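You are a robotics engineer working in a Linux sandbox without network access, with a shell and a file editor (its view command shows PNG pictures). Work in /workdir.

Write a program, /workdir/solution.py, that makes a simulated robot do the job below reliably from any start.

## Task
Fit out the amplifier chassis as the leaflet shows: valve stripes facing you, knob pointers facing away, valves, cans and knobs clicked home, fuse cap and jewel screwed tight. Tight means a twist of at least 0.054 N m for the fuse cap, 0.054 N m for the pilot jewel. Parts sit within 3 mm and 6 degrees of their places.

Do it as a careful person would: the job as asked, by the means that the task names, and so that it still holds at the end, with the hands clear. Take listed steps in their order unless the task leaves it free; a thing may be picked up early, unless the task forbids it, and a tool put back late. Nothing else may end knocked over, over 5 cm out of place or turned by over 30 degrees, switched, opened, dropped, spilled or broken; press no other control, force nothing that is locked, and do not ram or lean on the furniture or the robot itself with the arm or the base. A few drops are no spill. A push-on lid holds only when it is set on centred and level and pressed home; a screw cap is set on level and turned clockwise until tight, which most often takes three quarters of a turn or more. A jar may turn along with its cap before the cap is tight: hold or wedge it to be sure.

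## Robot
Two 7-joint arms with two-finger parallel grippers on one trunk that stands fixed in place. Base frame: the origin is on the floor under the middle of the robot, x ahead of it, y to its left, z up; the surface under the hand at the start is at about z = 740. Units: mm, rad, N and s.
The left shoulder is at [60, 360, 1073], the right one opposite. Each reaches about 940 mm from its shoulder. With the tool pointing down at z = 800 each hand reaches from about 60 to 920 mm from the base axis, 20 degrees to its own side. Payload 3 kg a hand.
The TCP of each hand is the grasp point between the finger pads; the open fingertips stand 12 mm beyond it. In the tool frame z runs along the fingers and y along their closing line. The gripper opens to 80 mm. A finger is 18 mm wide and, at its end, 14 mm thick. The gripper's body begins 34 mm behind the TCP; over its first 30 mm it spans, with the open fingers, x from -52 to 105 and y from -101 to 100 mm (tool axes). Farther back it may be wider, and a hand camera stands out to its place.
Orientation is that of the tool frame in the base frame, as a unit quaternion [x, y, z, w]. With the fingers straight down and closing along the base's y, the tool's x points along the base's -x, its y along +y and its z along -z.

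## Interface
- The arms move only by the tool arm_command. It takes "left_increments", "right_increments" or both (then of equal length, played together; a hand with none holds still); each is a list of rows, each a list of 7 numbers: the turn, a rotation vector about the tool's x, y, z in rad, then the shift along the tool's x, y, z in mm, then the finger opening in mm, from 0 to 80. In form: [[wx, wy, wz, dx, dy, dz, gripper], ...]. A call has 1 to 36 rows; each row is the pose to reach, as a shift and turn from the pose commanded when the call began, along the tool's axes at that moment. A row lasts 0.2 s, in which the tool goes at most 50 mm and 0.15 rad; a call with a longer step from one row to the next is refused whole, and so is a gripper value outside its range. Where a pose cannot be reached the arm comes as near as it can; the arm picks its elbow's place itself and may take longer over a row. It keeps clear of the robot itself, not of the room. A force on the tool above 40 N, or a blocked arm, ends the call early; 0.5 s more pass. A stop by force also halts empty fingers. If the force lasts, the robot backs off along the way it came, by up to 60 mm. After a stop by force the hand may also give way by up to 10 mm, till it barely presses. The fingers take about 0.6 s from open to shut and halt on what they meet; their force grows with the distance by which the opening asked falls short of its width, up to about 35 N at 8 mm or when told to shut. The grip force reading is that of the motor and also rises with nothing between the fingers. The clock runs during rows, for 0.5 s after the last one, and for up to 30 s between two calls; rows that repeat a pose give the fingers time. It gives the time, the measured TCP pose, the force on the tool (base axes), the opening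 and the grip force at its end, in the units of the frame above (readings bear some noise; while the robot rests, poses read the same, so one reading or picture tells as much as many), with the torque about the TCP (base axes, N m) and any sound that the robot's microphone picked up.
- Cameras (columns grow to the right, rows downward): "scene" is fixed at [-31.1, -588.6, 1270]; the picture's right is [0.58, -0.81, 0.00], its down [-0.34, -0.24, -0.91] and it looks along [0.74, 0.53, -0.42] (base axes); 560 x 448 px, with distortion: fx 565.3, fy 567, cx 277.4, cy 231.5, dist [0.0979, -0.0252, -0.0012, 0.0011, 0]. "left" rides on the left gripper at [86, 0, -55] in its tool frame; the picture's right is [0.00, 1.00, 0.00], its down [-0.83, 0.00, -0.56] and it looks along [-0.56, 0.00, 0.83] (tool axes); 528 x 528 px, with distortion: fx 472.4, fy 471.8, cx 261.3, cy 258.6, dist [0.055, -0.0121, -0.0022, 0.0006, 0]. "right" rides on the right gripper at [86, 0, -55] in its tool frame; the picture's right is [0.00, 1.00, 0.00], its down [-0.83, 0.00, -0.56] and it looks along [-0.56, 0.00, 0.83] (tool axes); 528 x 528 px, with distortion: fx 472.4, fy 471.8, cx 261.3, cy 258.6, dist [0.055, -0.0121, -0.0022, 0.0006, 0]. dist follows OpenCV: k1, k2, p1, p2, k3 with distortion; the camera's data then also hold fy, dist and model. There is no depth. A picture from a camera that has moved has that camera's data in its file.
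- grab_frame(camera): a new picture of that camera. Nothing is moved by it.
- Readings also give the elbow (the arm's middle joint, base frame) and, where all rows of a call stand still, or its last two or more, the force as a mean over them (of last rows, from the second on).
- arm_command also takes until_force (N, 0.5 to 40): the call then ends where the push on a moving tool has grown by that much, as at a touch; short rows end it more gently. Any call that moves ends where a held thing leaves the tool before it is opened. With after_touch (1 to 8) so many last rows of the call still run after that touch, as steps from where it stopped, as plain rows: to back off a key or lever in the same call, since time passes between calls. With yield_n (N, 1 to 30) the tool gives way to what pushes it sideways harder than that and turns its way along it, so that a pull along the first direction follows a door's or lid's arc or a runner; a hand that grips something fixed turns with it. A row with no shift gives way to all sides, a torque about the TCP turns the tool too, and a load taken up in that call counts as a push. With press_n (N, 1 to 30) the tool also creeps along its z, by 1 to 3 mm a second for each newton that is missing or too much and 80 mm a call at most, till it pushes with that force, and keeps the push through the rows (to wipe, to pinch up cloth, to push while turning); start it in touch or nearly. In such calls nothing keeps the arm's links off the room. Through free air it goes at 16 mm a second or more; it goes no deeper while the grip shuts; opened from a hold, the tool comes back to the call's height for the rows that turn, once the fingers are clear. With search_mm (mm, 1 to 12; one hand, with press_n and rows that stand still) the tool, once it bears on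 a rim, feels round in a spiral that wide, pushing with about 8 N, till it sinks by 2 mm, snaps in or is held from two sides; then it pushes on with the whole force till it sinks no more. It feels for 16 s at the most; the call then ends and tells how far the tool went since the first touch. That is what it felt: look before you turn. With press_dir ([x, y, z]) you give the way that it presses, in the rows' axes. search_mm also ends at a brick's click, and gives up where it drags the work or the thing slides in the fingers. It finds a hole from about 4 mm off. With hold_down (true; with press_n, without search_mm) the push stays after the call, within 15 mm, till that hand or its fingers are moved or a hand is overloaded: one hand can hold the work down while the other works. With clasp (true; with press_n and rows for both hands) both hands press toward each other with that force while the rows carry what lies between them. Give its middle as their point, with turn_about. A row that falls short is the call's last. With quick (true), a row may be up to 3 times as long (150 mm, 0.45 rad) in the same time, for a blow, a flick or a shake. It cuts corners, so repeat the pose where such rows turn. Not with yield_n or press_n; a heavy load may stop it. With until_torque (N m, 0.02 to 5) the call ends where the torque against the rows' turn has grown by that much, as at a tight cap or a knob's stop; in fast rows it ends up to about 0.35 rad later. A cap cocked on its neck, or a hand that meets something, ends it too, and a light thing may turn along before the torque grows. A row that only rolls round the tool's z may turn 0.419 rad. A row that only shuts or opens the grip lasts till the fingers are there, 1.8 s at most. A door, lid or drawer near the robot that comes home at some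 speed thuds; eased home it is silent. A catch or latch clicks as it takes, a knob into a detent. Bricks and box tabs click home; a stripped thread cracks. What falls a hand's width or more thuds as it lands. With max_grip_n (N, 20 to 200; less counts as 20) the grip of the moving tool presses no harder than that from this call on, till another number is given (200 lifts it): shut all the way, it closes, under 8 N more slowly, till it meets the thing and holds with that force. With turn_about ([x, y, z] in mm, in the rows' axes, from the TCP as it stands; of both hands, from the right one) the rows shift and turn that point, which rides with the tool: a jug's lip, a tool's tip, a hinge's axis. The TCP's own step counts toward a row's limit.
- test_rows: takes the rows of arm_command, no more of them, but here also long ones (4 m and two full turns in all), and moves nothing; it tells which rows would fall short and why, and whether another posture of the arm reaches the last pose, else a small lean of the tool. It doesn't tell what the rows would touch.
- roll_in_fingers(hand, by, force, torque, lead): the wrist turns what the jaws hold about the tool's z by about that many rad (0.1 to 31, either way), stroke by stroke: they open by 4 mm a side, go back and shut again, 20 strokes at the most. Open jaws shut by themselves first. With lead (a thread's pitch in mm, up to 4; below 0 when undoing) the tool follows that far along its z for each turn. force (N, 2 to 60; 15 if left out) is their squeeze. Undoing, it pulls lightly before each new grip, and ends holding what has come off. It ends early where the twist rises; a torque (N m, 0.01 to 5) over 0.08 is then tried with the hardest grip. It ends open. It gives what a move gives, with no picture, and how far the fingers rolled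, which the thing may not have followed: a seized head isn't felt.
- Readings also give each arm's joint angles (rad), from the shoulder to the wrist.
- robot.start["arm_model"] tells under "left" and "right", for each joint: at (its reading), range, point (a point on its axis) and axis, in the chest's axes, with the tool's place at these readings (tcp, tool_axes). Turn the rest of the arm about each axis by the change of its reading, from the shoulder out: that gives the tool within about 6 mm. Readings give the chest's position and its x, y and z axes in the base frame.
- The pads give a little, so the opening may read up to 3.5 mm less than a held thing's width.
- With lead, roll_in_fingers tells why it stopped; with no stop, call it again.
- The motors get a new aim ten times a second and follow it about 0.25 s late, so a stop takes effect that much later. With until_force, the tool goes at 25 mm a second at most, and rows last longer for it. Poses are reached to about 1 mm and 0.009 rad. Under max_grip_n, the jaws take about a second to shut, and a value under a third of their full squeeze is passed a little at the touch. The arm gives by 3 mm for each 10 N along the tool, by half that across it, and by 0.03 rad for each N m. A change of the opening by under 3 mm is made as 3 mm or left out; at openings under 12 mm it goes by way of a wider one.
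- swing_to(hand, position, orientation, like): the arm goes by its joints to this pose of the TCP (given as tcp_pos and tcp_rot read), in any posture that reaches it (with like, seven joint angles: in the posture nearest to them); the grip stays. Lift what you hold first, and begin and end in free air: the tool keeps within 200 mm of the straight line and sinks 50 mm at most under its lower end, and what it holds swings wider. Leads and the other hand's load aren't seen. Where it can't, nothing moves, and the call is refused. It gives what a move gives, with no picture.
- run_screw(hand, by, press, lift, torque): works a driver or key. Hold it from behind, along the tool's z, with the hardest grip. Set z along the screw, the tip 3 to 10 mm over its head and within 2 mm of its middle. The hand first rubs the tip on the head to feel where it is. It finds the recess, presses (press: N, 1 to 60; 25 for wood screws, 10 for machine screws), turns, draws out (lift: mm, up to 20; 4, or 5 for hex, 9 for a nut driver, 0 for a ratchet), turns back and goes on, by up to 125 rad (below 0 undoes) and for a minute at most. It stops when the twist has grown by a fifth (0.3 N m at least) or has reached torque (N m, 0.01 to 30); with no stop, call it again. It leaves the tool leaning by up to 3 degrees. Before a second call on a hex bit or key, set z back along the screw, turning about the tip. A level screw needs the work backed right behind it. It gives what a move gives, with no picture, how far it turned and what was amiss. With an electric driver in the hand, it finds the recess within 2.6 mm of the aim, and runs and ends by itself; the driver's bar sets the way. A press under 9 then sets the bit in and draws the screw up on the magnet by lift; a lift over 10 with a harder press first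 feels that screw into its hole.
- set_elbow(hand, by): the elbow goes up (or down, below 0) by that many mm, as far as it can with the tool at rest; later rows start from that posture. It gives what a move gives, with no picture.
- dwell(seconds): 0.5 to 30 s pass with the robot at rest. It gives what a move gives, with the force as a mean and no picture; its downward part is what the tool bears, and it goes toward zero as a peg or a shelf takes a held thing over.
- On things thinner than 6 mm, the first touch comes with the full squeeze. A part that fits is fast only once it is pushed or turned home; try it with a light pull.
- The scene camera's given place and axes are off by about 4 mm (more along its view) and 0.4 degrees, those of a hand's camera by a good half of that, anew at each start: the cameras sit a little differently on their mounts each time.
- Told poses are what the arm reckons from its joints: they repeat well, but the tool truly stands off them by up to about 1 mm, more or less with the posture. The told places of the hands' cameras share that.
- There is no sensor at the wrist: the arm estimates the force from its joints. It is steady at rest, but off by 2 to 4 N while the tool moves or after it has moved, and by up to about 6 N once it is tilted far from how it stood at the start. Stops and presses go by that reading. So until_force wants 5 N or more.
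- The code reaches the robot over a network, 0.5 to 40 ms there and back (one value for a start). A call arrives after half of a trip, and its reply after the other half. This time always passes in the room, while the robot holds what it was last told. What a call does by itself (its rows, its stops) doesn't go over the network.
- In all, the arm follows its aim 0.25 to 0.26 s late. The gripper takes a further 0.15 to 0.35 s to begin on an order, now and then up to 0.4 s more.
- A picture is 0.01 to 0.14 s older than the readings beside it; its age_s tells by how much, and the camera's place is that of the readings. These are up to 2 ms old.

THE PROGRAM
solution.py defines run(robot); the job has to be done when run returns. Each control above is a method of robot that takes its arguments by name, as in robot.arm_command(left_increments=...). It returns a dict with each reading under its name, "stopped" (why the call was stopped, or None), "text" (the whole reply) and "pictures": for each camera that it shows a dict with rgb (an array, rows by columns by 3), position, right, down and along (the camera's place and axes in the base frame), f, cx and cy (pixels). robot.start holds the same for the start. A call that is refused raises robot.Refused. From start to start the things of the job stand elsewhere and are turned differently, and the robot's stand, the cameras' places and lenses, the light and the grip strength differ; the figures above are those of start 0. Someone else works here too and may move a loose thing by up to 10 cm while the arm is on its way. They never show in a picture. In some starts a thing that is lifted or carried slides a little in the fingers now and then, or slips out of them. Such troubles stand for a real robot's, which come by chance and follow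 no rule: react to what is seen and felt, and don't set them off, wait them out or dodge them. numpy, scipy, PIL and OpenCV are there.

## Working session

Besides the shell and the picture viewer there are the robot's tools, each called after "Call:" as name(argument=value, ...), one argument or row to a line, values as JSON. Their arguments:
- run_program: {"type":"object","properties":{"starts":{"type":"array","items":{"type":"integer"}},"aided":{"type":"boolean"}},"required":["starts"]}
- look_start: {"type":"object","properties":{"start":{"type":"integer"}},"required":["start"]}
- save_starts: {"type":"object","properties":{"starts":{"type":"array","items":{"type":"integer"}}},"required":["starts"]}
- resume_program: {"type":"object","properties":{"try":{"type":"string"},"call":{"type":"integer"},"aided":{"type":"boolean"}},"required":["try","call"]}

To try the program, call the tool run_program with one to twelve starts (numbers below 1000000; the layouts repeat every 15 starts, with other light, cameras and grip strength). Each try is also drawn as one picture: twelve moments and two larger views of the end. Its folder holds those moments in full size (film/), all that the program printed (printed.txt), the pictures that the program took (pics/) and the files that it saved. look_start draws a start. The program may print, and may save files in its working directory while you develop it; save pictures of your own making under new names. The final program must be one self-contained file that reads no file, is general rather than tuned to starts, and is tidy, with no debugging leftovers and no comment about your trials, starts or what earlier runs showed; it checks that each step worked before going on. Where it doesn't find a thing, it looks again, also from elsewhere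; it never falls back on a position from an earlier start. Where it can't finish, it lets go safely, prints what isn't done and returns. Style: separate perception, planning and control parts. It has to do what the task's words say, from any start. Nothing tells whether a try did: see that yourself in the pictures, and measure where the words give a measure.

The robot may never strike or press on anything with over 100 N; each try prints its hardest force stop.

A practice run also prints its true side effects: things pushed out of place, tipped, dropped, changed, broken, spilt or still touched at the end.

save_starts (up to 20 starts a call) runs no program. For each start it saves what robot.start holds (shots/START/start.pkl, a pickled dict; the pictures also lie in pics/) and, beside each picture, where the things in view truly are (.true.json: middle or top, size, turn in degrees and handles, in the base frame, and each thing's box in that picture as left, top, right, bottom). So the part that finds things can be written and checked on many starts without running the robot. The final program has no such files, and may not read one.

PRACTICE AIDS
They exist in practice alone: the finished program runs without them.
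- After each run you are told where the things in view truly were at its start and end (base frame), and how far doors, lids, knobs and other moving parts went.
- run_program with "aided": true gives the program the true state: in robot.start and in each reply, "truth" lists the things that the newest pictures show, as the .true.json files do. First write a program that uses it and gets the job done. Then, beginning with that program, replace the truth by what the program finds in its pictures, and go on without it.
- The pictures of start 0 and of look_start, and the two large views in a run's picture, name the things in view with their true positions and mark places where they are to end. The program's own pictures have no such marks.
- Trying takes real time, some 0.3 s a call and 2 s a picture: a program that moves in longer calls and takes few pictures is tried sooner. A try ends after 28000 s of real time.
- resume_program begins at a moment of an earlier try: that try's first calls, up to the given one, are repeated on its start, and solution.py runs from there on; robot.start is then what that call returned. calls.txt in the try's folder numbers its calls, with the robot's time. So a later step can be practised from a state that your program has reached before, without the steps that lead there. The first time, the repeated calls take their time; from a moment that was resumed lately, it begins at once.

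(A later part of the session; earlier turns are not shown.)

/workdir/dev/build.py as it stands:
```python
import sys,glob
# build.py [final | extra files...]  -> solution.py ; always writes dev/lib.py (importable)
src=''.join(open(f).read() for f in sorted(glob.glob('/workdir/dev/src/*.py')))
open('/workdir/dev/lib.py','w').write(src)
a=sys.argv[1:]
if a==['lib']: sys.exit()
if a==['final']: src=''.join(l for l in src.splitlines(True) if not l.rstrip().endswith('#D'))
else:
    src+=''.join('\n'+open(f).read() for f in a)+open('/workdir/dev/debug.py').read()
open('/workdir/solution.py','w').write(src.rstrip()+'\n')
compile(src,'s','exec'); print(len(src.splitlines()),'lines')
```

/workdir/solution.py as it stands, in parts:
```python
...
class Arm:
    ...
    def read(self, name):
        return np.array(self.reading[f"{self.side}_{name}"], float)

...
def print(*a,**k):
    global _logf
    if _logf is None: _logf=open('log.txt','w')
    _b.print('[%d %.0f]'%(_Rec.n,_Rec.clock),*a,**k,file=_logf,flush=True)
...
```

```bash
    def pick_up(self, pick):
        arm, part = pick.arm, pick.part
        self.bench.park(self.bench.other(arm))
        arm.set_jaws(pick.opening)
        self.bench.travel(arm, part.pose @ pick.grasp @ shift(z=-STANDOFF))
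        view = self.bench.view(arm)
        neighbours = [solid for other in self.scene.loose if other is not part for solid in other.solids()]
        pose, agreement = track(part.kind, part.pose, view, neighbours)
        colour = colour_score(part.kind, pose[None], [Colours(view)])[0][0]
        print('track agree %.2f colour %.2f' % (agreement, colour), 'moved', apply(pose, part.kind.middle) - part.middle)  #D
        if agreement + 0.5 * colour < 0.25:
            raise Trouble(f"the {part.kind.name} has been moved")
        part.pose = pose
        goal = pose @ pick.grasp
        arm.reach(goal @ shift(z=-STANDOFF + 12), within=0.5)
        short = arm.feel(goal, 9)
        print('descent short %.1f' % short)  #D
        if short > 3.5:
            arm.move(goal @ shift(z=-STANDOFF), 12)
            raise Trouble(f"the fingers met something on their way to the {part.kind.name}")
        self.take(arm, part)
        self.scene.loose.remove(part)
        arm.follow(shift(z=np.array([0, 10, 70])) @ arm.pose, np.array([5, 15]))
        self.check_grip(arm)

    def drag(self, arm, start, end):
        """Presses the shut fingertips on a part and draws it over the ground."""
        self.bench.park(self.bench.other(arm))
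        arm.set_jaws(0)
        self.bench.travel(arm, shift(z=22) @ start)
        arm.feel(shift(z=-8) @ start, 5, 4)
        down = (-arm.pose[2, :3]).tolist()
        arm.stay(3, press_n=5, press_dir=down)
        arm.move(shift(*origin(end) - origin(start)) @ arm.pose, 2, press_n=5, press_dir=down)
        arm.follow(shift(z=np.array([0, 4, 45])) @ arm.pose, np.array([1, 15]))

    def set_down(self, arm, effort=None):
        """Leaves the held part in the open, where it can be picked up in a better grasp."""
        self.bench.park(self.bench.other(arm))
        pose = plan_set_down(arm, self.bench.arms, self.scene.obstacles(), effort)
        if pose is None:
            raise Trouble(f"there is no room to set the {arm.part.kind.name} down")
        self.bench.travel(arm, shift(z=35) @ pose @ inverse(arm.part.grip))
        self.check_grip(arm)
        pose = frame(pose[:3, :3], origin(pose)) if stands(pose) else pose
        goal = pose @ turn(Z, heading(inverse(pose) @ arm.part.pose)) @ inverse(arm.part.grip)
        arm.reach(shift(z=20) @ goal, within=0.5)
        arm.feel(shift(z=-3) @ goal, 6, 3)
        self.scene.loose.append(self.let_go(arm))
        arm.move(arm.pose @ shift(z=-STANDOFF), 12)

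    def meet(self, holder, guest, visits):
        """Brings the guest before the held part, for the first of the visits that can be made; returns that one."""
        opening = holder.part.kind.width + PLAY
        guest.set_jaws(opening)
        for visit in visits[:10]:
            meetings = plan_meetings(holder, guest, visit, STANDOFF, opening, self.scene.obstacles())
            for hold, wait in itertools.islice(meetings, 3):
                try:
                    if max(gap(holder.pose, hold)) > 1:
                        if clearance(hold[None], moving_points(holder), arm_solids(guest), 60)[0] < 50 or gap(holder.pose, guest.pose)[0] < 200:
                            self.bench.park(guest)
                        self.bench.travel(holder, hold)
                    self.bench.travel(guest, wait)
                    return visit
                except Lost:
                    raise
                except Trouble as trouble:
                    print('meet:', trouble)  #D
                    continue
        raise Trouble(f"the hands cannot meet at the {holder.part.kind.name}")

    def hand_over(self, holder, routes):
        """Passes the part to the other hand, unless what that hand sees of it calls for another plan."""
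        guest, part = self.bench.other(holder), holder.part
        visits, costs = routes.visits(guest, inverse(part.grip))
        print('visits', [(GRIP(inverse(v)), round(c, 1)) for v, c in zip(visits[:3], costs)])  #D
        visit = self.meet(holder, guest, visits)
        planned = part.grip
        self.check_grip(holder)
        view = self.bench.view(guest)
        part.pose, agreement = track(part.kind, part.pose, view)
        print('guest', GRIP(inverse(visit)), 'agree %.2f' % agreement, 'moved', part.middle - apply(holder.pose @ part.grip, part.kind.middle))  #D
        part.read_mark([view])
        distance, angle = gap(planned @ shift(*part.kind.middle), part.grip @ shift(*part.kind.middle))
        if distance > 6 or angle > 9:
            return
        if share_part(part.kind, inverse(part.grip), visit[None])[0] < 2:
            return
        goal = part.pose @ visit
        guest.reach(goal @ shift(z=-STANDOFF + 10), within=0.5)
        if guest.feel(goal, 10) > 4:
            guest.move(goal @ shift(z=-STANDOFF), 12)
            raise Trouble(f"the {guest.side} hand met something on its way to the {part.kind.name}")
        self.take(guest, part)
        holder.part = None
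        holder.set_jaws(part.kind.width + PLAY)
        holder.move(holder.pose @ shift(z=-STANDOFF), 12)
        guest.stay()
        self.bench.park(holder)
        self.check_grip(guest)

    def height(self, arm, seat, tool=None):
        """How far the held part stands above its seat."""
        return origin((arm.pose if tool is None else tool) @ arm.part.grip)[2] - origin(seat.pose)[2]

    def aim(self, arm, seat):
        """Measures the grip anew above a seat, and returns the tool pose that puts the part on it."""
        view = self.check_grip(arm)
        fix = locate_camera(view, arm.part.solids() + self.scene.installed())  #D
        print('camera fix', None if fix is None else apply(fix, origin(seat.pose)) - origin(seat.pose))  #D
        if seat.kind in MARKED:
            goal = seat.pose @ inverse(arm.part.grip)
        else:
            goal = seat.pose @ turn(Z, heading(inverse(seat.pose) @ arm.part.pose)) @ inverse(arm.part.grip)
        room = hand_room(goal[None], seat.kind.width + 6, self.scene.around(seat))[0]
        if room < 0 or not is_final(seat.kind, inverse(arm.part.grip)[None])[0] or (seat.kind in MARKED and not arm.part.marked):
            arm.move(shift(z=40) @ arm.pose, 12)
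            raise Trouble(f"the {seat.kind.name} has slid in the fingers")
        return goal

    def enter(self, arm, seat, tool):
        """Lowers the part until it rests in its seat, trying a little to each side if it does not go in."""
        self.bench.park(self.bench.other(arm))
        self.bench.travel(arm, shift(z=seat.entry + 12) @ tool)
        for x, y, yaw in self.NUDGES:
            goal = seat.pose @ shift(x, y) @ turn(Z, yaw) @ inverse(seat.pose) @ self.aim(arm, seat)
            arm.reach(shift(z=seat.entry + 4) @ goal, 6)
            arm.feel(shift(z=-1.5) @ goal, 7, 3)
            print('touch at %.1f' % self.height(arm, seat), 'nudge', x, y, yaw, arm.force)  #D
            if seat.kind is FUSE and self.height(arm, seat) > seat.catch:
                arm.press(8, 4, search_mm=3)
            if self.height(arm, seat) < seat.catch:
                return
            arm.move(shift(z=seat.entry + 8 - self.height(arm, seat)) @ arm.pose, 6)
        raise Trouble(f"the {seat} does not go in")

    def push_home(self, arm, seat):
        arm.sounds.clear()
        for force in (seat.push, 30):
            lowest = arm.press(force)
            print('pressed to %.1f' % self.height(arm, seat, lowest), 'now %.1f' % self.height(arm, seat), arm.sounds, arm.force)  #D
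            if arm.sounds or (seat.kind is FUSE and self.height(arm, seat) < 2):
                return
        arm.move(shift(z=seat.entry + 12 - self.height(arm, seat)) @ arm.pose, 6)
        raise Trouble(f"the {seat} did not click")

    def screw_home(self, arm, seat, stroke):
        """Turns the part clockwise, stroke by stroke, until it has twice held against the fingers' twist."""
        part, held = arm.part, 0
        about = frame_along(Z, X, origin(arm.pose @ part.grip))
        start = inverse(about) @ arm.pose
        angles = np.linspace(0, -stroke, stroke // 10 + 1)
        arm.set_jaws(0, max_grip_n=24)
        for turned in range(0, 1440, stroke):
            sunk = np.minimum((turned - angles) / 360, 2) * THREAD_PITCH
            arc = about @ turn(Z, angles) @ shift(z=-sunk) @ start
            arm.follow(arc, turn_speed=10)
            twist = arm.read("wrist_torque")[2]
            arm.part = None
            arm.set_jaws(part.kind.width + 8)
            twist -= arm.read("wrist_torque")[2]
            print('stroke', turned + stroke, 'twist %.3f' % twist, arm.force, arm.sounds)  #D
            held = held + 1 if twist > self.TIGHT else 0
            if held >= 2 and turned >= 720:
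                return
            arm.follow(about @ turn(Z, angles[::-1]) @ shift(z=-sunk[-1]) @ start, turn_speed=15)
            arm.set_jaws(0)
            arm.part = part
            if turned > 1000: break  #D
        arm.part = None  #D
        arm.set_jaws(part.kind.width + 8)  #D

    def install(self, arm, seat):
        """Puts the held part on its seat, makes it fast, and checks it with the hand clear."""
        part, obstacles = arm.part, self.scene.around(seat)
        if seat.push:
            self.enter(arm, seat, seat_tools(arm, seat, part.grip, obstacles)[0][0])
            self.push_home(arm, seat)
            self.let_go(arm, 7)
        else:
            strokes = plan_strokes(arm, seat, obstacles)
            if strokes is None:
                raise Trouble(f"the {arm.side} hand has no room to screw the {seat}")
            self.enter(arm, seat, strokes[0])
            self.screw_home(arm, seat, strokes[1])
        arm.follow(shift(z=np.array([0, 20, 50])) @ arm.pose, np.array([6, 15]))
        view = self.bench.view(arm)
        part.grip = None
        part.pose, agreement = track(part.kind, seat.pose, view, self.scene.installed())
        part.read_mark([view])
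        print('SEATED', seat, 'agree %.2f' % agreement, 'off', origin(inverse(seat.pose) @ part.pose), 'tilt %.1f yaw %.1f' % (angle_between(axis(part.pose), Z), heading(inverse(seat.pose) @ part.pose)))  #D
        TRUTH(self.bench, part)  #D
        self.scene.fitted[seat] = Part(part.kind, seat.pose)
E
cat > src/70_task.py <<'E'


# =============================================================================
# The job
# =============================================================================

class Job:
    """Fits one part after the other, and gets over what goes wrong on the way."""

    MOST_STEPS = 24

    def __init__(self, bench):
        self.bench, self.scene, self.hands = bench, bench.scene, Hands(bench)
        self.failed_grasps, self.surveys = [], 0

    @property
    def holder(self):
        return next((arm for arm in self.bench.arms if arm.part), None)

    def plan_pick(self, part, routes):
        return plan_pick(self.bench.arms, part, self.scene.obstacles(part), routes.effort, self.failed_grasps)

    def fetch(self, routes):
        """Picks up the handiest part for a seat, or drags one to where that can be done."""
        parts = [part for part in self.scene.loose if part.kind is routes.kind]
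        if not parts:
            self.surveys += 1
            return self.bench.survey(15 * (self.surveys % 3))
        picks = [pick for pick in (self.plan_pick(part, routes) for part in parts) if pick]
        pick = min(picks, key=lambda pick: pick.cost, default=None)
        part = pick.part if pick else parts[0]
        arm = pick.arm if pick else min(self.bench.arms, key=lambda arm: length(arm.chain.points[0] - part.middle))
        part = self.bench.inspect(arm, part)
        TRUTH(self.bench, part)  #D
        pick = self.plan_pick(part, routes)
        print('PICK', pick and (pick.arm.side, GRIP(inverse(pick.grasp)), pick.opening, 'cost %.1f effort %.1f' % (pick.cost, pick.effort)))  #D
        if pick is None or pick.cost - 1.2 * pick.effort > 9:
            drag = plan_drag(self.bench.arms, part, self.scene.obstacles(part))
            print('DRAG', drag and (drag[0].side, origin(drag[1]), origin(drag[2])))  #D
            if drag:
                self.hands.drag(*drag)
                part.pose = shift(*0.7 * (origin(drag[2]) - origin(drag[1]))) @ part.pose
                return
        if pick is None:
            raise Trouble(f"the {part.kind.name} cannot be got at")
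        self.failed_grasps.append(part.pose @ pick.grasp)
        self.hands.pick_up(pick)
        self.failed_grasps.pop()

    def step(self, seat, routes):
        """Does what brings a part nearer to its seat."""
        arm = self.holder
        if arm is None:
            self.fetch(routes)
        elif (arm.part.marked or seat.kind not in MARKED) and fits(arm, seat, arm.part.grip, self.scene.around(seat)):
            self.hands.install(arm, seat)
        elif routes.by_hand:
            self.hands.hand_over(arm, routes)
        else:
            self.hands.set_down(arm, routes.effort)

    def fit(self, seat):
        """Tells whether the seat got its part."""
        print('=====', seat)  #D
        routes = Routes(self.bench.arms, seat, self.scene.around(seat))
        for _ in range(self.MOST_STEPS):
            try:
                self.step(seat, routes)
            except Trouble as trouble:
                print(f"{seat}: {trouble}")
            if seat in self.scene.fitted:
                return True
        return False

    def finish(self):
        """Puts down what is still held, and takes both hands away."""
        for arm in self.bench.arms:
            try:
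                if arm.part:
                    self.hands.set_down(arm)
                self.bench.park(arm)
            except Trouble as trouble:
                print(trouble)


def run(robot):
    bench = Bench(robot)
    try:
        bench.explore()
    except Trouble as trouble:
        print(f"Nothing was fitted: {trouble}.")
        return
    job = Job(bench)
    SHOW(bench)  #D
    for seat in SEATS:
        if not job.fit(seat):
            GIVE_UP(job, seat); continue  #D
            break
    job.finish()
    missing = [str(seat) for seat in SEATS if seat not in bench.scene.fitted]
    print("Not done: " + ", ".join(missing) if missing else "All parts are fitted.")
E
python3 - <<'E'
def sub(f,a,b,c=1):
    s=open('/workdir/dev/src/'+f).read(); assert a in s,(f,a); open('/workdir/dev/src/'+f,'w').write(s.replace(a,b,c))
sub('20_model.py','''    push: float = 0.0
''','''    catch: float        # how far above its end it comes to rest, at most, once it has found its way in
    push: float = 0.0
''')
s=open('/workdir/dev/src/20_model.py').read()
s=s[:s.index('SEATS = ')]+'''SEATS = ([Seat(POWER, shift(x, y) @ FACING_USER, 14, 10, 25) for x, y in POWER_SOCKETS]
         + [Seat(RECTIFIER, shift(*RECTIFIER_SOCKET) @ FACING_USER, 14, 10, 25)]
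         + [Seat(PREAMP, shift(x, y) @ FACING_USER, 14, 10, 25) for x, y in PREAMP_SOCKETS]
         + [Seat(CAN, shift(x, y), 78, 12, 25) for x, y in PREAMP_SOCKETS]
         + [Seat(FUSE, shift(*FUSE_HOLDER, -1), 19, 8, 8), Seat(JEWEL, shift(*LAMP, 3), 13, 6), Seat(CAP, shift(*FUSE_HOLDER, 10.5), 21, 6)]
         + [Seat(KNOB, shift(x, y, 1), 13, 10, 22) for x, y in SHAFTS])
'''
open('/workdir/dev/src/20_model.py','w').write(s)
sub('40_planning.py','yield (holds[i], hold_joints[i]), (visits[i] @ shift(z=-standoff), wait_joints[i])','yield holds[i], visits[i] @ shift(z=-standoff)')
sub('40_planning.py','"""Pairs of tool poses and joint angles, the best first, for the guest to visit the held part."""','"""Tool poses for both hands, the best pair first, from which the guest can visit the held part."""')
s=open('/workdir/dev/debug.py').read()
s=s.replace("ex=[l for l in r['text'].split('\\n') if l and not l.startswith(('left_','right_','chest','clock','left joints','right joints','taken','every row'))]",
"ex=[l for l in r['text'].split('\\n') if l and not l.startswith(('left_','right_','chest','clock','left joints','right joints','taken','every row','stops so far')) and 'changed by as much' not in l]")
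s=s.replace("_run=run\n",'''def GRIP(grip):
    g=inverse(grip); a=-axis(g); pitch=angle_between(a,Z); cam=g[:3,0]
    return 's%.0f p%.0f r%.0f'%(apply(g,Z*3)[2],pitch*np.sign(-g[2,0]+1e-6),np.degrees(np.arctan2(-g[0,1],g[1,1]))%360-180)
def TRUTH(bench,part):
    a=bench.arms[0] if not bench.arms[1].part else bench.arms[1]
    mine='%s %s ax %s mk %s%.0f'%(part.kind.name.split()[0],part.middle,np.round(axis(part.pose),2).tolist(),'' if part.marked else '?',heading(part.pose))
    T=[t for t in (_Rec.truth or []) if t['name']==part.kind.name]
    if not T: print('   mine',mine); return
    t=min(T,key=lambda t:length(apply(a.base,np.array(t['centre'],float))-part.middle))
    print('   mine',mine,'| err',part.middle-apply(a.base,np.array(t['centre'],float)),'true yaw',t['yaw'],'tilt',t['tilt'],'my tilt %.0f'%angle_between(axis(part.pose),Z))
def SHOW(bench):
    for a in bench.arms: print(a.side,'chassis',origin(inverse(a.base)),'mount',origin(a.mount))
    print('loose',[(p.kind.name.split()[0][:4]+p.kind.name.split()[-1][0],*p.middle[:2].astype(int).tolist()) for p in bench.scene.loose])
def GIVE_UP(job,seat):
    print('GAVE UP',seat); _b.print('GAVE UP',seat); job.finish()
    for a in job.bench.arms: a.part=None
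_view=Bench.view
def _logged_view(self,arm):
    v=_view(self,arm)
    _pk.dump(('view',{},dict(refused=1,side=arm.side,tool=v.tool,mount=v.mount,base=arm.base,opening=arm.opening,mat_tone=arm.mat_tone,other=(self.other(arm).pose,self.other(arm).opening),n=_Rec.n,
        held=[(a.side,a.part.kind.name,a.part.grip,a.pose) for a in self.arms if a.part],loose=[(p.kind.name,p.pose) for p in self.scene.loose] if self.scene else [],
        fitted=[SEATS.index(s) for s in self.scene.fitted] if self.scene else [])),arm.robot.f)
    return v
Bench.view=_logged_view
_run=run
''')
open('/workdir/dev/debug.py','w').write(s)
E
python3 build.py; sed -i 's/camera_poses/plan_looks/' /dev/null; python3 -m pyflakes ../solution.py 2>&1 | head
```

```text
2370 lines
python3.13: No module named pyflakessed: couldn't edit /dev/null: not a regular file
```

```bash
cd /workdir/dev; cat > names.py <<'E'
import symtable,builtins,sys,ast,re
src=open(sys.argv[1] if len(sys.argv)>1 else '/workdir/solution.py').read(); top=symtable.symtable(src,'s','exec')
known={s.get_name() for s in top.get_symbols() if s.is_assigned() or s.is_imported() or s.is_namespace()}|set(dir(builtins))
def walk(t):
    for s in t.get_symbols():
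        if s.is_global() and s.is_referenced() and s.get_name() not in known: print('undefined',s.get_name(),'in',t.get_name())
        if t.get_type()=='function' and s.is_local() and s.is_assigned() and not s.is_referenced() and not s.is_free() and s.get_name()!='_' and not any(s.get_name() in c.get_identifiers() for c in t.get_children()): print('unused local',s.get_name(),'in',t.get_name())
    for c in t.get_children(): walk(c)
walk(top)
for n in ast.walk(ast.parse(src)):
    names=[n.name] if isinstance(n,(ast.FunctionDef,ast.ClassDef)) else []
    if isinstance(n,ast.Assign): names=[x.id for t in n.targets for x in ast.walk(t) if isinstance(x,ast.Name) and x.id.isupper()]
    for m in names:
        if len(re.findall(r'\b'+m+r'\b',src))<2 and not m.startswith('_') and m!='run': print('unused',m)
E
python3 names.py
```

```text
unused local half in fingers
unused local steps in fingers
unused local spots in response
unused local pins in find_chassis
unused local mount in misfit
unused local placed in misfit
unused local flank in measure
unused local middle in measure
unused local points in measure_mat_tone
unused local wanted in find_parts
unused local squarely in read_mark
unused local covered in update
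unused local point in plan_looks
unused local finals in __init__
unused local free in free_drags
unused local distance in inspect
unused local about in check_grip
unused local cam in GRIP
```

Call:
run_program(
  starts=[0,5,9],
  aided=true,
)

```text
start 0: the program ran to its end; ended at 2425 s after 1686 calls; force stops 0; side effects: va jewel is still touched; picture: runs/011_start0/film.png
truly, at the start (base frame, mm): amplifier chassis middle [648.0, 25.0, 811.0], turned -90.0 degrees; mains fuse middle [681.0, -220.0, 768.0], turned -90.0 degrees; power valve middle [694.0, 439.0, 756.0], turned 82.0 degrees; power valve middle [802.0, 375.0, 768.0], turned 30.0 degrees; power valve middle [499.0, 173.0, 768.0], turned -144.0 degrees; power valve middle [764.0, 280.0, 807.0], turned -96.0 degrees; preamp valve middle [487.0, 116.0, 768.0], turned 78.0 degrees; preamp valve middle [837.0, 275.0, 767.0], turned -66.0 degrees; rectifier valve middle [673.0, 310.0, 769.0], turned -58.0 degrees; screening can middle [786.0, -259.0, 772.0], turned 56.0 degrees; screening can middle [772.0, -370.0, 769.0], turned -90.0 degrees; pointer knob middle [482.0, -277.0, 761.0], turned 154.0 degrees; pointer knob middle [616.0, -246.0, 761.0], turned 145.0 degrees; pointer knob middle [465.0, -117.0, 751.0], turned 86.0 degrees; pointer knob middle [653.0, -319.0, 761.0], turned 179.0 degrees; fuse cap middle [646.0, -196.0, 764.0], turned 97.0 degrees
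truly, at the end (base frame, mm): amplifier chassis middle [649.0, 25.0, 811.0], turned -90.0 degrees; power valve middle [713.0, -3.0, 858.0], turned -90.0 degrees; power valve middle [712.0, 109.0, 858.0], turned -90.0 degrees; preamp valve middle [641.0, 85.0, 844.0], turned -90.0 degrees; rectifier valve middle [641.0, -31.0, 850.0], turned -90.0 degrees; screening can middle [641.0, 85.0, 847.0], turned -78.0 degrees; screening can middle [640.0, 165.0, 847.0], turned 18.0 degrees; pointer knob middle [482.0, -277.0, 761.0], turned 154.0 degrees; pointer knob middle [616.0, -246.0, 761.0], turned 145.0 degrees; pointer knob middle [465.0, -117.0, 751.0], turned 86.0 degrees; pointer knob middle [653.0, -319.0, 761.0], turned 179.0 degrees; fuse cap middle [646.0, -196.0, 764.0], turned 97.0 degrees; pilot jewel middle [579.0, -125.0, 821.0], turned -125.0 degrees; amplifier board middle [743.0, 25.0, 754.0], turned -90.0 degrees; tuner box middle [633.0, -428.0, 749.0], turned -3.0 degrees; plectrum tin middle [528.0, -430.0, 748.0], turned -84.0 degrees
GAVE UP power valve at (62, 28)
GAVE UP power valve at (62, -84)
GAVE UP preamp valve at (-10, 140)
"solution.py", line 1774, in command
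    self.reading = self.robot.arm_command(**{f"{self.side}_increments": rows.tolist()}, **options)
                   ~~~~~~~~~~~~~~~~~~~~~~^^^^^^^^^^^^^^^^^^^^^^^^^^^^^^^^^^^^^^^^^^^^^^^^^^^^^^^^^
  File "solution.py", line 2332, in call
    try: r=getattr(s._r,name)(**kw)
           ~~~~~~~~~~~~~~~~~~^^^^^^
           ~~~~~~~~~~~~^^
Refused: row 1 steps farther than a row can; nothing moved

start 5: the program ran to its end; ended at 2407 s after 1378 calls; force stops 0; side effects: va jewel is still touched; picture: runs/011_start5/film.png
truly, at the start (base frame, mm): amplifier chassis middle [548.0, 125.0, 811.0], turned -90.0 degrees; mains fuse middle [581.0, -120.0, 768.0], turned -90.0 degrees; power valve middle [402.0, 450.0, 768.0], turned -36.0 degrees; power valve middle [625.0, 489.0, 768.0], turned 179.0 degrees; power valve middle [536.0, 568.0, 756.0], turned -10.0 degrees; power valve middle [744.0, 406.0, 768.0], turned 64.0 degrees; preamp valve middle [471.0, 501.0, 767.0], turned -177.0 degrees; preamp valve middle [592.0, 380.0, 793.0], turned -78.0 degrees; rectifier valve middle [401.0, 336.0, 768.0], turned 123.0 degrees; screening can middle [751.0, -150.0, 772.0], turned 136.0 degrees; screening can middle [410.0, -52.0, 772.0], turned -132.0 degrees; pointer knob middle [410.0, -270.0, 749.0], turned -126.0 degrees; pointer knob middle [510.0, -159.0, 761.0], turned -107.0 degrees; pointer knob middle [726.0, -228.0, 761.0], turned 4.0 degrees; pointer knob middle [362.0, -193.0, 749.0], turned -107.0 degrees; fuse cap middle [521.0, -237.0, 764.0], turned 66.0 degrees
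truly, at the end (base frame, mm): amplifier chassis middle [549.0, 124.0, 811.0], turned -90.0 degrees; mains fuse middle [627.0, -177.0, 755.0], turned 60.0 degrees; power valve middle [401.0, 449.0, 768.0], turned -37.0 degrees; power valve middle [613.0, 97.0, 858.0], turned -90.0 degrees; power valve middle [464.0, 553.0, 756.0], turned 45.0 degrees; preamp valve middle [541.0, 185.0, 844.0], turned -90.0 degrees; screening can middle [540.0, 264.0, 847.0], turned -53.0 degrees; screening can middle [541.0, 184.0, 847.0], turned 0.0 degrees; pointer knob middle [410.0, -270.0, 749.0], turned -126.0 degrees; pointer knob middle [510.0, -159.0, 761.0], turned -107.0 degrees; pointer knob middle [726.0, -228.0, 761.0], turned 4.0 degrees; pointer knob middle [362.0, -193.0, 749.0], turned -107.0 degrees; fuse cap middle [521.0, -237.0, 764.0], turned 66.0 degrees; pilot jewel middle [479.0, -26.0, 821.0], turned 87.0 degrees; amplifier board middle [643.0, 125.0, 754.0], turned -90.0 degrees; tuner box middle [533.0, -328.0, 749.0], turned -3.0 degrees
GAVE UP power valve at (62, 84)
GAVE UP power valve at (62, 28)
GAVE UP power valve at (62, -84)
GAVE UP mains fuse at (-10, -150)
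"solution.py", line 1774, in command
    self.reading = self.robot.arm_command(**{f"{self.side}_increments": rows.tolist()}, **options)
                   ~~~~~~~~~~~~~~~~~~~~~~^^^^^^^^^^^^^^^^^^^^^^^^^^^^^^^^^^^^^^^^^^^^^^^^^^^^^^^^^
  File "solution.py", line 2332, in call
    try: r=getattr(s._r,name)(**kw)
           ~~~~~~~~~~~~~~~~~~^^^^^^
           ~~~~~~~~~~~~^^
Refused: row 1 steps farther than a row can; nothing moved

start 9: the program ran to its end; ended at 2328 s after 1200 calls; force stops 0; side effects: va power2 on the floor; pb blue lead b was pushed out of place; pb blue lead was pushed out of place; picture: runs/011_start9/film.png
truly, at the start (base frame, mm): amplifier chassis middle [548.0, 175.0, 811.0], turned -90.0 degrees; mains fuse middle [581.0, -70.0, 768.0], turned -90.0 degrees; power valve middle [406.0, 251.0, 768.0], turned -32.0 degrees; power valve middle [391.0, 380.0, 768.0], turned -105.0 degrees; power valve middle [605.0, 593.0, 756.0], turned 64.0 degrees; power valve middle [714.0, 429.0, 768.0], turned -137.0 degrees; preamp valve middle [704.0, 581.0, 756.0], turned -75.0 degrees; preamp valve middle [633.0, 413.0, 767.0], turned 4.0 degrees; rectifier valve middle [515.0, 463.0, 768.0], turned -91.0 degrees; screening can middle [724.0, -116.0, 772.0], turned -67.0 degrees; screening can middle [405.0, -6.0, 772.0], turned 107.0 degrees; pointer knob middle [365.0, -142.0, 754.0], turned -16.0 degrees; pointer knob middle [364.0, 74.0, 749.0], turned 68.0 degrees; pointer knob middle [528.0, -191.0, 761.0], turned -51.0 degrees; pointer knob middle [610.0, -219.0, 749.0], turned 31.0 degrees; fuse cap middle [545.0, -101.0, 764.0], turned 21.0 degrees
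truly, at the end (base frame, mm): amplifier chassis middle [548.0, 175.0, 811.0], turned -90.0 degrees; power valve middle [612.0, 147.0, 858.0], turned -90.0 degrees; power valve middle [612.0, 259.0, 858.0], turned -90.0 degrees; power valve middle [409.0, -482.0, 759.0], turned -91.0 degrees; preamp valve middle [712.0, 494.0, 768.0], turned 21.0 degrees; preamp valve middle [739.0, 535.0, 775.0], turned -3.0 degrees; rectifier valve middle [540.0, 119.0, 850.0], turned -90.0 degrees; screening can middle [711.0, -144.0, 773.0], turned 60.0 degrees; screening can middle [540.0, 315.0, 847.0], turned -50.0 degrees; pointer knob middle [365.0, -142.0, 754.0], turned -16.0 degrees; pointer knob middle [478.0, 272.0, 815.0], turned -95.0 degrees; pointer knob middle [478.0, 214.0, 815.0], turned -92.0 degrees; pointer knob middle [478.0, 156.0, 815.0], turned -88.0 degrees; fuse cap middle [591.0, -142.0, 764.0], turned 20.0 degrees; pilot jewel middle [449.0, -106.0, 762.0], turned -167.0 degrees; mailer left front ear middle [416.0, -450.0, 742.0], turned to 0.0 degrees (shut 90.0, open 0.0)
truly, parts that move: mailer left front ear turns from 90 (shut) to 0 (open) degrees: 0 at the start, 0 to 0 on the way, 0 at the end
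GAVE UP power valve at (62, 28)
GAVE UP power valve at (62, -84)
GAVE UP preamp valve at (-10, 140)
GAVE UP preamp valve at (-10, 60)
GAVE UP screening can at (-10, 60)
GAVE UP pilot jewel at (-72, -150)
GAVE UP fuse cap at (-10, -150)
GAVE UP pointer knob at (-72, 155)
```

```bash
cd /workdir; tail -1 runs/011_start*/log.txt; head -120 runs/011_start0/log.txt | cut -c1-210
```

```text
[48 81] right chassis [649.9  25.2 805.3] mount [ 86.8   2.1 -55.8]
[48 81] left chassis [650.   25.1 804.9] mount [ 85.9   0.7 -51.3]
[48 81] loose [('preav', -162, 89), ('screc', 136, -284), ('preav', 187, 248), ('screc', 122, -394), ('rectv', 24, 284), ('powev', 152, 348), ('powev', -150, 147), ('powev', 115, 253), ('poink', -184, -143), ('
[48 81] ===== power valve at (62, 84)
[52 124]    mine power [153.4 348.8 -36.7] ax [0.5, -0.86, 0.03] mk ?-60 | err [ 2.6 -1.6  0.7] true yaw 30.0 tilt 90 my tilt 88
[52 124] PICK ('left', 's45 p90 r180', np.float64(47.0), 'cost 2.6 effort 1.1')
[55 144] track agree 0.41 colour 0.50 moved [ 0.2 -0.4 -0.3]
[57 147] descent short 0.1
[58 149] take left power valve opening 31.2
[60 150] grip left agree 0.39 moved [ 1.4  0.  -1. ] 0.4 deg s47 p90 r-180
[60 150]    mine power [152.1 349.6  34. ] ax [0.5, -0.86, 0.04] mk ?-64 | err [-0.4 -0.   1. ] true yaw 30.0 tilt 90 my tilt 88
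[60 150] visits [('s87 p0 r0', np.float64(1.1)), ('s87 p0 r-12', np.float64(1.1)), ('s87 p0 r12', np.float64(1.1))]
[64 159] grip left agree 0.52 moved [-1.8 -0.2  0.6] 1.2 deg s45 p91 r-180
[64 159]    mine power [-111.7   -1.2   98.9] ax [-0.01, -0.72, 0.69] mk ?-90 | err [ 0.4 -1.2  1.9] true yaw 27.0 tilt 47 my tilt 46
[65 159] guest s87 p0 r0 agree 0.49 moved [0.5 0.1 0.2]
[65 159] visits [('s87 p0 r-30', np.float64(1.1)), ('s87 p0 r90', np.float64(3.1)), ('s87 p0 r135', np.float64(3.1))]
[68 162] grip left agree 0.50 moved [-0. -0.  0.] 0.0 deg s45 p92 r112
[68 162]    mine power [-111.7   -1.2   98.9] ax [-0.01, -0.72, 0.69] mk 53 | err [-0.6 -1.3  1.9] true yaw 27.0 tilt 47 my tilt 46
[69 162] guest s87 p0 r-30 agree 0.46 moved [ 0.5 -0.1 -0. ]
[69 162] visits [('s87 p0 r0', np.float64(1.1)), ('s87 p0 r-12', np.float64(1.1)), ('s87 p0 r-30', np.float64(1.1))]
[72 164] grip left agree 0.50 moved [-0.  -0.   0.1] 0.1 deg s45 p92 r143
[72 164]    mine power [-111.7   -1.3   98.8] ax [-0.01, -0.73, 0.69] mk -42 | err [-0.7 -1.3  1.8] true yaw 27.0 tilt 47 my tilt 47
[73 164] guest s87 p0 r0 agree 0.49 moved [-0.2 -0.2 -0.1]
[76 169] take right power valve opening 31.9
[81 176] grip right agree 0.53 moved [ 0.5 -0.1 -2. ] 0.7 deg s84 p1 r0
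[81 176]    mine power [-111.2   -3.    99.9] ax [-0.03, -0.71, 0.7] mk -44 | err [-0.3 -2.5  3.2] true yaw 27.0 tilt 47 my tilt 45
[83 182] grip right agree 0.55 moved [-0.7  0.   3.9] 2.6 deg s88 p-2 r0
[83 182]    mine power [61.6 83.7 75.4] ax [-0.04, -0.0, 1.0] mk -180 | err [ 0.9 -0.4 -0.2] true yaw -90.0 tilt 2 my tilt 2
[83 182] camera fix None
[89 189]    >> arm_command ['right hand out of reach, approached as far as the arm can: row 4 (row 4: the arm is stretched; short by 3.0 mm and 0.0 rad)']
[90 190] touch at 5.8 nudge 0 0 0 [ 1.3 -0.9 -0.4]
[91 193]    >> arm_command ['heard: snap']
[92 194] pressed to -0.7 now -0.7 ['heard: snap'] [ 0.4 -1.5 14.5]
[95 197] SEATED power valve at (62, 84) agree 0.50 off [-0.  -0.1  0.7] tilt 1.2 yaw -0.3
[95 197]    mine power [63.1 83.9 53.7] ax [0.02, -0.0, 1.0] mk 180 | err [ 1.3 -0.2  1. ] true yaw -90.0 tilt 0 my tilt 1
[95 197] ===== power valve at (62, 28)
[100 235]    mine power [ 44.9 413.7 -48.4] ax [0.98, -0.19, -0.0] mk ?170 | err [ 2.3 -0.3  0.9] true yaw 82.0 tilt 91 my tilt 90
[100 235] PICK ('left', 's18 p90 r-180', np.float64(42.0), 'cost 3.4 effort 1.1')
[103 251] track agree 0.46 colour 0.26 moved [ 0.9  0.1 -0.5]
[106 255] descent short 0.8
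[107 257] take left power valve opening 30.8
[109 258] grip left agree 0.49 moved [-3.8 -0.   3.8] 3.2 deg s14 p93 r-180
[109 258]    mine power [ 49.6 412.7  17.2] ax [0.98, -0.19, -0.03] mk ?169 | err [ 5.1 -1.2 -3.8] true yaw 82.0 tilt 91 my tilt 92
[109 258] visits [('s87 p0 r-30', np.float64(1.1)), ('s87 p0 r30', np.float64(1.1)), ('s87 p0 r0', np.float64(3.1))]
[113 266] grip left agree 0.38 moved [-2.4  0.1  3.2] 3.2 deg s11 p96 r-180
[113 266]    mine power [-107.6  -17.4  111. ] ax [0.0, -0.76, 0.65] mk ?-91 | err [  0.5 -10.5  -0. ] true yaw -60.0 tilt 46 my tilt 49
[114 266] guest s87 p0 r-30 agree 0.35 moved [-1.6  1.2  3.6]
[114 266] visits [('s87 p0 r-30', np.float64(1.1)), ('s87 p0 r30', np.float64(1.1)), ('s87 p0 r0', np.float64(3.1))]
[117 270] grip left agree 0.39 moved [ 0.8  0.  -1.9] 2.2 deg s12 p94 r-115
[117 270]    mine power [-107.6  -15.5  111.7] ax [0.0, -0.73, 0.68] mk -163 | err [ 0.5 -8.5  1.7] true yaw -60.0 tilt 46 my tilt 47
[118 270] guest s87 p0 r-30 agree 0.33 moved [-1.1  2.8  2. ]
[121 274] take right power valve opening 31.2
[126 281] grip right agree 0.50 moved [-1.6 -0.   5. ] 2.0 deg s92 p-2 r-30
[126 281]    mine power [-107.7   -9.3  109.6] ax [-0.03, -0.73, 0.68] mk -165 | err [ 0.2 -1.7  0.9] true yaw -59.0 tilt 47 my tilt 47
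[128 284] grip right agree 0.57 moved [-0.4 -0.   1.7] 1.6 deg s94 p-1 r-35
[128 284]    mine power [61.9 28.3 77.2] ax [0.02, -0.02, 1.0] mk -180 | err [ 0.9 -0.7  0.6] true yaw -92.0 tilt 2 my tilt 2
[128 284] camera fix [-0.1 -0.4 -0.1]
[133 289] touch at 10.1 nudge 0 0 0 [-0.6 -2.  -0.5]
[135 290] grip right agree 0.52 moved [-1.8  0.  -1.9] 2.5 deg s92 p2 r-35
[135 290]    mine power [62.2 27.1 76.1] ax [0.04, -0.02, 1.0] mk ?-38 | err [ 2.3 -1.   1.4] true yaw -92.0 tilt 0 my tilt 3
[135 290] camera fix [-0.2 -0.3 -0.1]
[136 292] power valve at (62, 28): the power valve has slid in the fingers
[136 292] visits [('s24 p90 r0', np.float64(2.1)), ('s24 p90 r45', np.float64(2.1)), ('s24 p90 r-180', np.float64(2.1))]
[140 301] grip right agree 0.55 moved [-0.3 -0.1  0.7] 0.7 deg s92 p3 r-177
[140 301]    mine power [-110.6   -8.2  104.8] ax [-0.0, -0.69, 0.73] mk -44 | err [-0.7  0.3  3.2] true yaw 26.0 tilt 47 my tilt 43
[141 301] guest s24 p90 r0 agree 0.38 moved [ 0.4 -0.4 -1.2]
[144 310] grip right agree 0.56 moved [-1.1  0.1  1.2] 0.7 deg s94 p3 r-35
[144 310]    mine power [64.  27.3 77.7] ax [0.0, -0.01, 1.0] mk ?-38 | err [ 3.  -1.8  0. ] true yaw -97.0 tilt 3 my tilt 1
[144 310] camera fix [-0.2 -0.3  0.2]
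[145 311] power valve at (62, 28): the power valve has slid in the fingers
[145 311] visits [('s24 p90 r0', np.float64(2.1)), ('s24 p90 r45', np.float64(2.1)), ('s24 p90 r-180', np.float64(2.1))]
[149 321] grip right agree 0.53 moved [-0.3 -0.   0.5] 0.4 deg s94 p4 r-177
[149 321]    mine power [-111.    -7.   106.2] ax [-0.0, -0.68, 0.73] mk -50 | err [-0.1  2.6  3.5] true yaw 22.0 tilt 47 my tilt 43
[150 321] guest s24 p90 r0 agree 0.28 moved [-0.  -0.  -1.9]
[150 321] visits [('s24 p90 r0', np.float64(2.1)), ('s24 p90 r90', np.float64(2.1)), ('s24 p90 r135', np.float64(2.1))]
[155 336] grip right agree 0.44 moved [ 2.5  0.2 -3.2] 1.5 deg s91 p2 r-29
[155 336]    mine power [-108.4   -9.5  109.7] ax [-0.02, -0.94, 0.34] mk 90 | err [-0.5 -3.   0. ] true yaw 180.0 tilt 68 my tilt 70
[156 336] guest s24 p90 r0 agree 0.42 moved [-0.2  1.9 -2.4]
[156 336] visits [('s24 p90 r0', np.float64(2.1)), ('s24 p90 r135', np.float64(2.1)), ('s24 p90 r-180', np.float64(2.1))]
[161 352] grip right agree 0.51 moved [-0.4 -0.3  0.5] 0.4 deg s92 p2 r152
[161 352]    mine power [-109.    -8.8  105.8] ax [0.02, -0.69, 0.72] mk -92 | err [ 0.9 -1.3  2.2] true yaw -1.0 tilt 46 my tilt 44
[162 352] guest s24 p90 r0 agree 0.42 moved [-0.7 -0.5 -0.7]
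[162 352] visits [('s24 p90 r0', np.float64(2.1)), ('s24 p90 r135', np.float64(2.1)), ('s24 p90 r-180', np.float64(2.1))]
[167 368] grip right agree 0.50 moved [1.3 0.3 1.6] 3.5 deg s93 p-1 r-27
[167 368]    mine power [-109.8   -7.8  104.9] ax [0.01, -0.68, 0.73] mk 93 | err [ 0.1 -1.3  0.2] true yaw -180.0 tilt 44 my tilt 43
[168 368] guest s24 p90 r0 agree 0.48 moved [-0.3 -0.9  0.7]
[168 368] visits [('s24 p90 r0', np.float64(2.1)), ('s24 p90 r135', np.float64(2.1)), ('s24 p90 r-180', np.float64(2.1))]
[173 383] grip right agree 0.48 moved [-0.6 -0.1 -0.2] 1.2 deg s93 p-2 r155
[173 383]    mine power [-109.3   -8.1  105.6] ax [-0.02, -0.72, 0.69] mk -84 | err [ 0.6 -0.5  0.9] true yaw 1.0 tilt 45 my tilt 46
[174 383] guest s24 p90 r0 agree 0.45 moved [-0.6  0.1 -0.4]
[177 391] grip right agree 0.55 moved [-0.5  0.   1.5] 1.5 deg s95 p-1 r-29
[177 391]    mine power [62.4 28.7 78.4] ax [0.02, -0.02, 1.0] mk 179 | err [ 1.4 -0.4 -0.3] true yaw -92.0 tilt 2 my tilt 2
[177 391] camera fix [-0.4 -0.4  0.2]
[182 396] touch at 9.6 nudge 0 0 0 [ 1.3 -2.4  1.2]
[184 399] pressed to 5.7 now 5.7 [] [ 0.5 -1.  12.9]
[186 402] pressed to 5.4 now 5.4 [] [-0.9 -0.  16.3]
[187 404] power valve at (62, 28): the power valve at (62, 28) did not click
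[189 405] grip right agree 0.55 moved [-0.2 -0.4 -0.4] 0.8 deg s94 p-1 r-28
[189 405]    mine power [62.2 27.  79.6] ax [-0.0, 0.01, 1.0] mk 179 | err [ 1.2 -0.1 -0.1] true yaw -92.0 tilt 1 my tilt 1
[189 405] camera fix [-0.1 -0.3  0.2]
[194 411] touch at 10.0 nudge 0 0 0 [-0.4 -0.4  0.5]
[196 414] pressed to 9.3 now 9.3 [] [-2.4 -2.1 13.8]
[198 417] pressed to 5.7 now 5.7 [] [-1.4 -0.9 17.1]
[199 418] power valve at (62, 28): the power valve at (62, 28) did not click
[201 420] grip right agree 0.55 moved [-0.1 -0.2 -0.3] 0.4 deg s94 p-2 r-28
[201 420]    mine power [62.3 27.8 79.4] ax [-0.0, 0.01, 1.0] mk 179 | err [ 0.4 -0.3 -0.2] true yaw -92.0 tilt 1 my tilt 1
[201 420] camera fix [-0.2 -0.6  0.1]
[206 425] touch at 10.0 nudge 0 0 0 [0.5 0.6 0.4]
[208 426] grip right agree 0.55 moved [-0.5 -0.2  0.2] 0.5 deg s94 p-2 r-27
[208 426]    mine power [62.4 27.9 74.3] ax [-0.0, 0.0, 1.0] mk 180 | err [ 1.4 -0.2 -0.4] true yaw -91.0 tilt 0 my tilt 0
[208 426] camera fix [-0.2 -0.2  0.2]
[213 431] touch at 9.9 nudge 1.3 0 0 [-1.  -0.2  0.8]
[215 434] pressed to 5.6 now 5.6 [] [ 0.  -1.5 13.3]
[217 437] pressed to 5.6 now 5.6 [] [-2.4 -2.4 18.2]
[218 439] power valve at (62, 28): the power valve at (62, 28) did not click
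[220 440] grip right agree 0.56 moved [-0.9 -0.1  0.4] 0.8 deg s95 p-3 r-27
[220 440]    mine power [62.9 27.5 78.4] ax [-0.01, 0.01, 1.0] mk 179 | err [ 0.9 -0.6 -1.3] true yaw -92.0 tilt 1 my tilt 1
[220 440] camera fix [-0.2 -0.5 -0. ]
[221 441] power valve at (62, 28): the power valve has slid in the fingers
[221 441] visits [('s24 p90 r0', np.float64(2.1)), ('s24 p90 r135', np.float64(2.1)), ('s24 p90 r-180', np.float64(2.1))]tail: option used in invalid context -- 1
```

```bash
cd /workdir
for s in 0 5 9; do tail -n1 runs/011_start$s/log.txt; ls runs/011_start$s/pics | wc -l; done; ls runs/011_start0/pics | sed -n 1,12p; grep -E "=====|SEATED|GAVE|: the |: there" runs/011_start0/log.txt | cut -c1-150 | awk '{k=$0; sub(/^\[[0-9 ]*\] /,"",k); if(k!=p) print; p=k}' | head -70
```

```text
[1685 2425] real 4584 cpu 346
658
[1377 2407] real 3903 cpu 632
652
[1200 2328] real 3861 cpu 646
558
000_left.json
000_left.png
000_right.json
000_right.png
000_scene.json
000_scene.png
004_right.json
004_right.png
006_right.json
006_right.png
009_right.json
009_right.png
[48 81] ===== power valve at (62, 84)
[89 189]    >> arm_command ['right hand out of reach, approached as far as the arm can: row 4 (row 4: the arm is stretched; short by 3.0 mm and 0.0 ra
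[95 197] SEATED power valve at (62, 84) agree 0.50 off [-0.  -0.1  0.7] tilt 1.2 yaw -0.3
[95 197] ===== power valve at (62, 28)
[136 292] power valve at (62, 28): the power valve has slid in the fingers
[187 404] power valve at (62, 28): the power valve at (62, 28) did not click
[221 441] power valve at (62, 28): the power valve has slid in the fingers
[274 572] GAVE UP power valve at (62, 28)
[284 600] ===== power valve at (62, -28)
[315 681] power valve at (62, -28): the power valve at (62, -28) did not click
[392 750] power valve at (62, -28): the power valve at (62, -28) does not go in
[411 769] power valve at (62, -28): the power valve at (62, -28) did not click
[453 808] SEATED power valve at (62, -28) agree 0.50 off [-0.5  0.3  0.8] tilt 1.0 yaw -1.3
[453 808] ===== power valve at (62, -84)
[504 906] power valve at (62, -84): the power valve at (62, -84) did not click
[691 1128] GAVE UP power valve at (62, -84)
[701 1142] ===== rectifier valve at (-10, -56)
[759 1236] rectifier valve at (-10, -56): the rectifier valve at (-10, -56) did not click
[802 1279] SEATED rectifier valve at (-10, -56) agree 0.48 off [-1.1 -0.3  0.3] tilt 0.4 yaw -1.3
[802 1279] ===== preamp valve at (-10, 140)
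[886 1396] preamp valve at (-10, 140): the preamp valve at (-10, 140) does not go in
[1324 1775] preamp valve at (-10, 140): the preamp valve has slid in the fingers
[1423 1950] GAVE UP preamp valve at (-10, 140)
[1432 1968] ===== preamp valve at (-10, 60)
[1472 2028] SEATED preamp valve at (-10, 60) agree 0.45 off [-0.8 -0.3  0.5] tilt 0.6 yaw 0.5
[1472 2028] ===== screening can at (-10, 140)
[1543 2155] SEATED screening can at (-10, 140) agree 0.44 off [-1.   0.4  0.1] tilt 0.5 yaw -0.0
[1543 2155] ===== screening can at (-10, 60)
[1551 2187] screening can at (-10, 60): the screening can has been moved
[1598 2283] SEATED screening can at (-10, 60) agree 0.43 off [0.4 1.  0.2] tilt 0.2 yaw -0.0
[1598 2283] ===== mains fuse at (-10, -150)
[1629 2338] SEATED mains fuse at (-10, -150) agree 0.41 off [0.5 0.  0.3] tilt 0.2 yaw -0.0
[1629 2338] ===== pilot jewel at (-72, -150)
```

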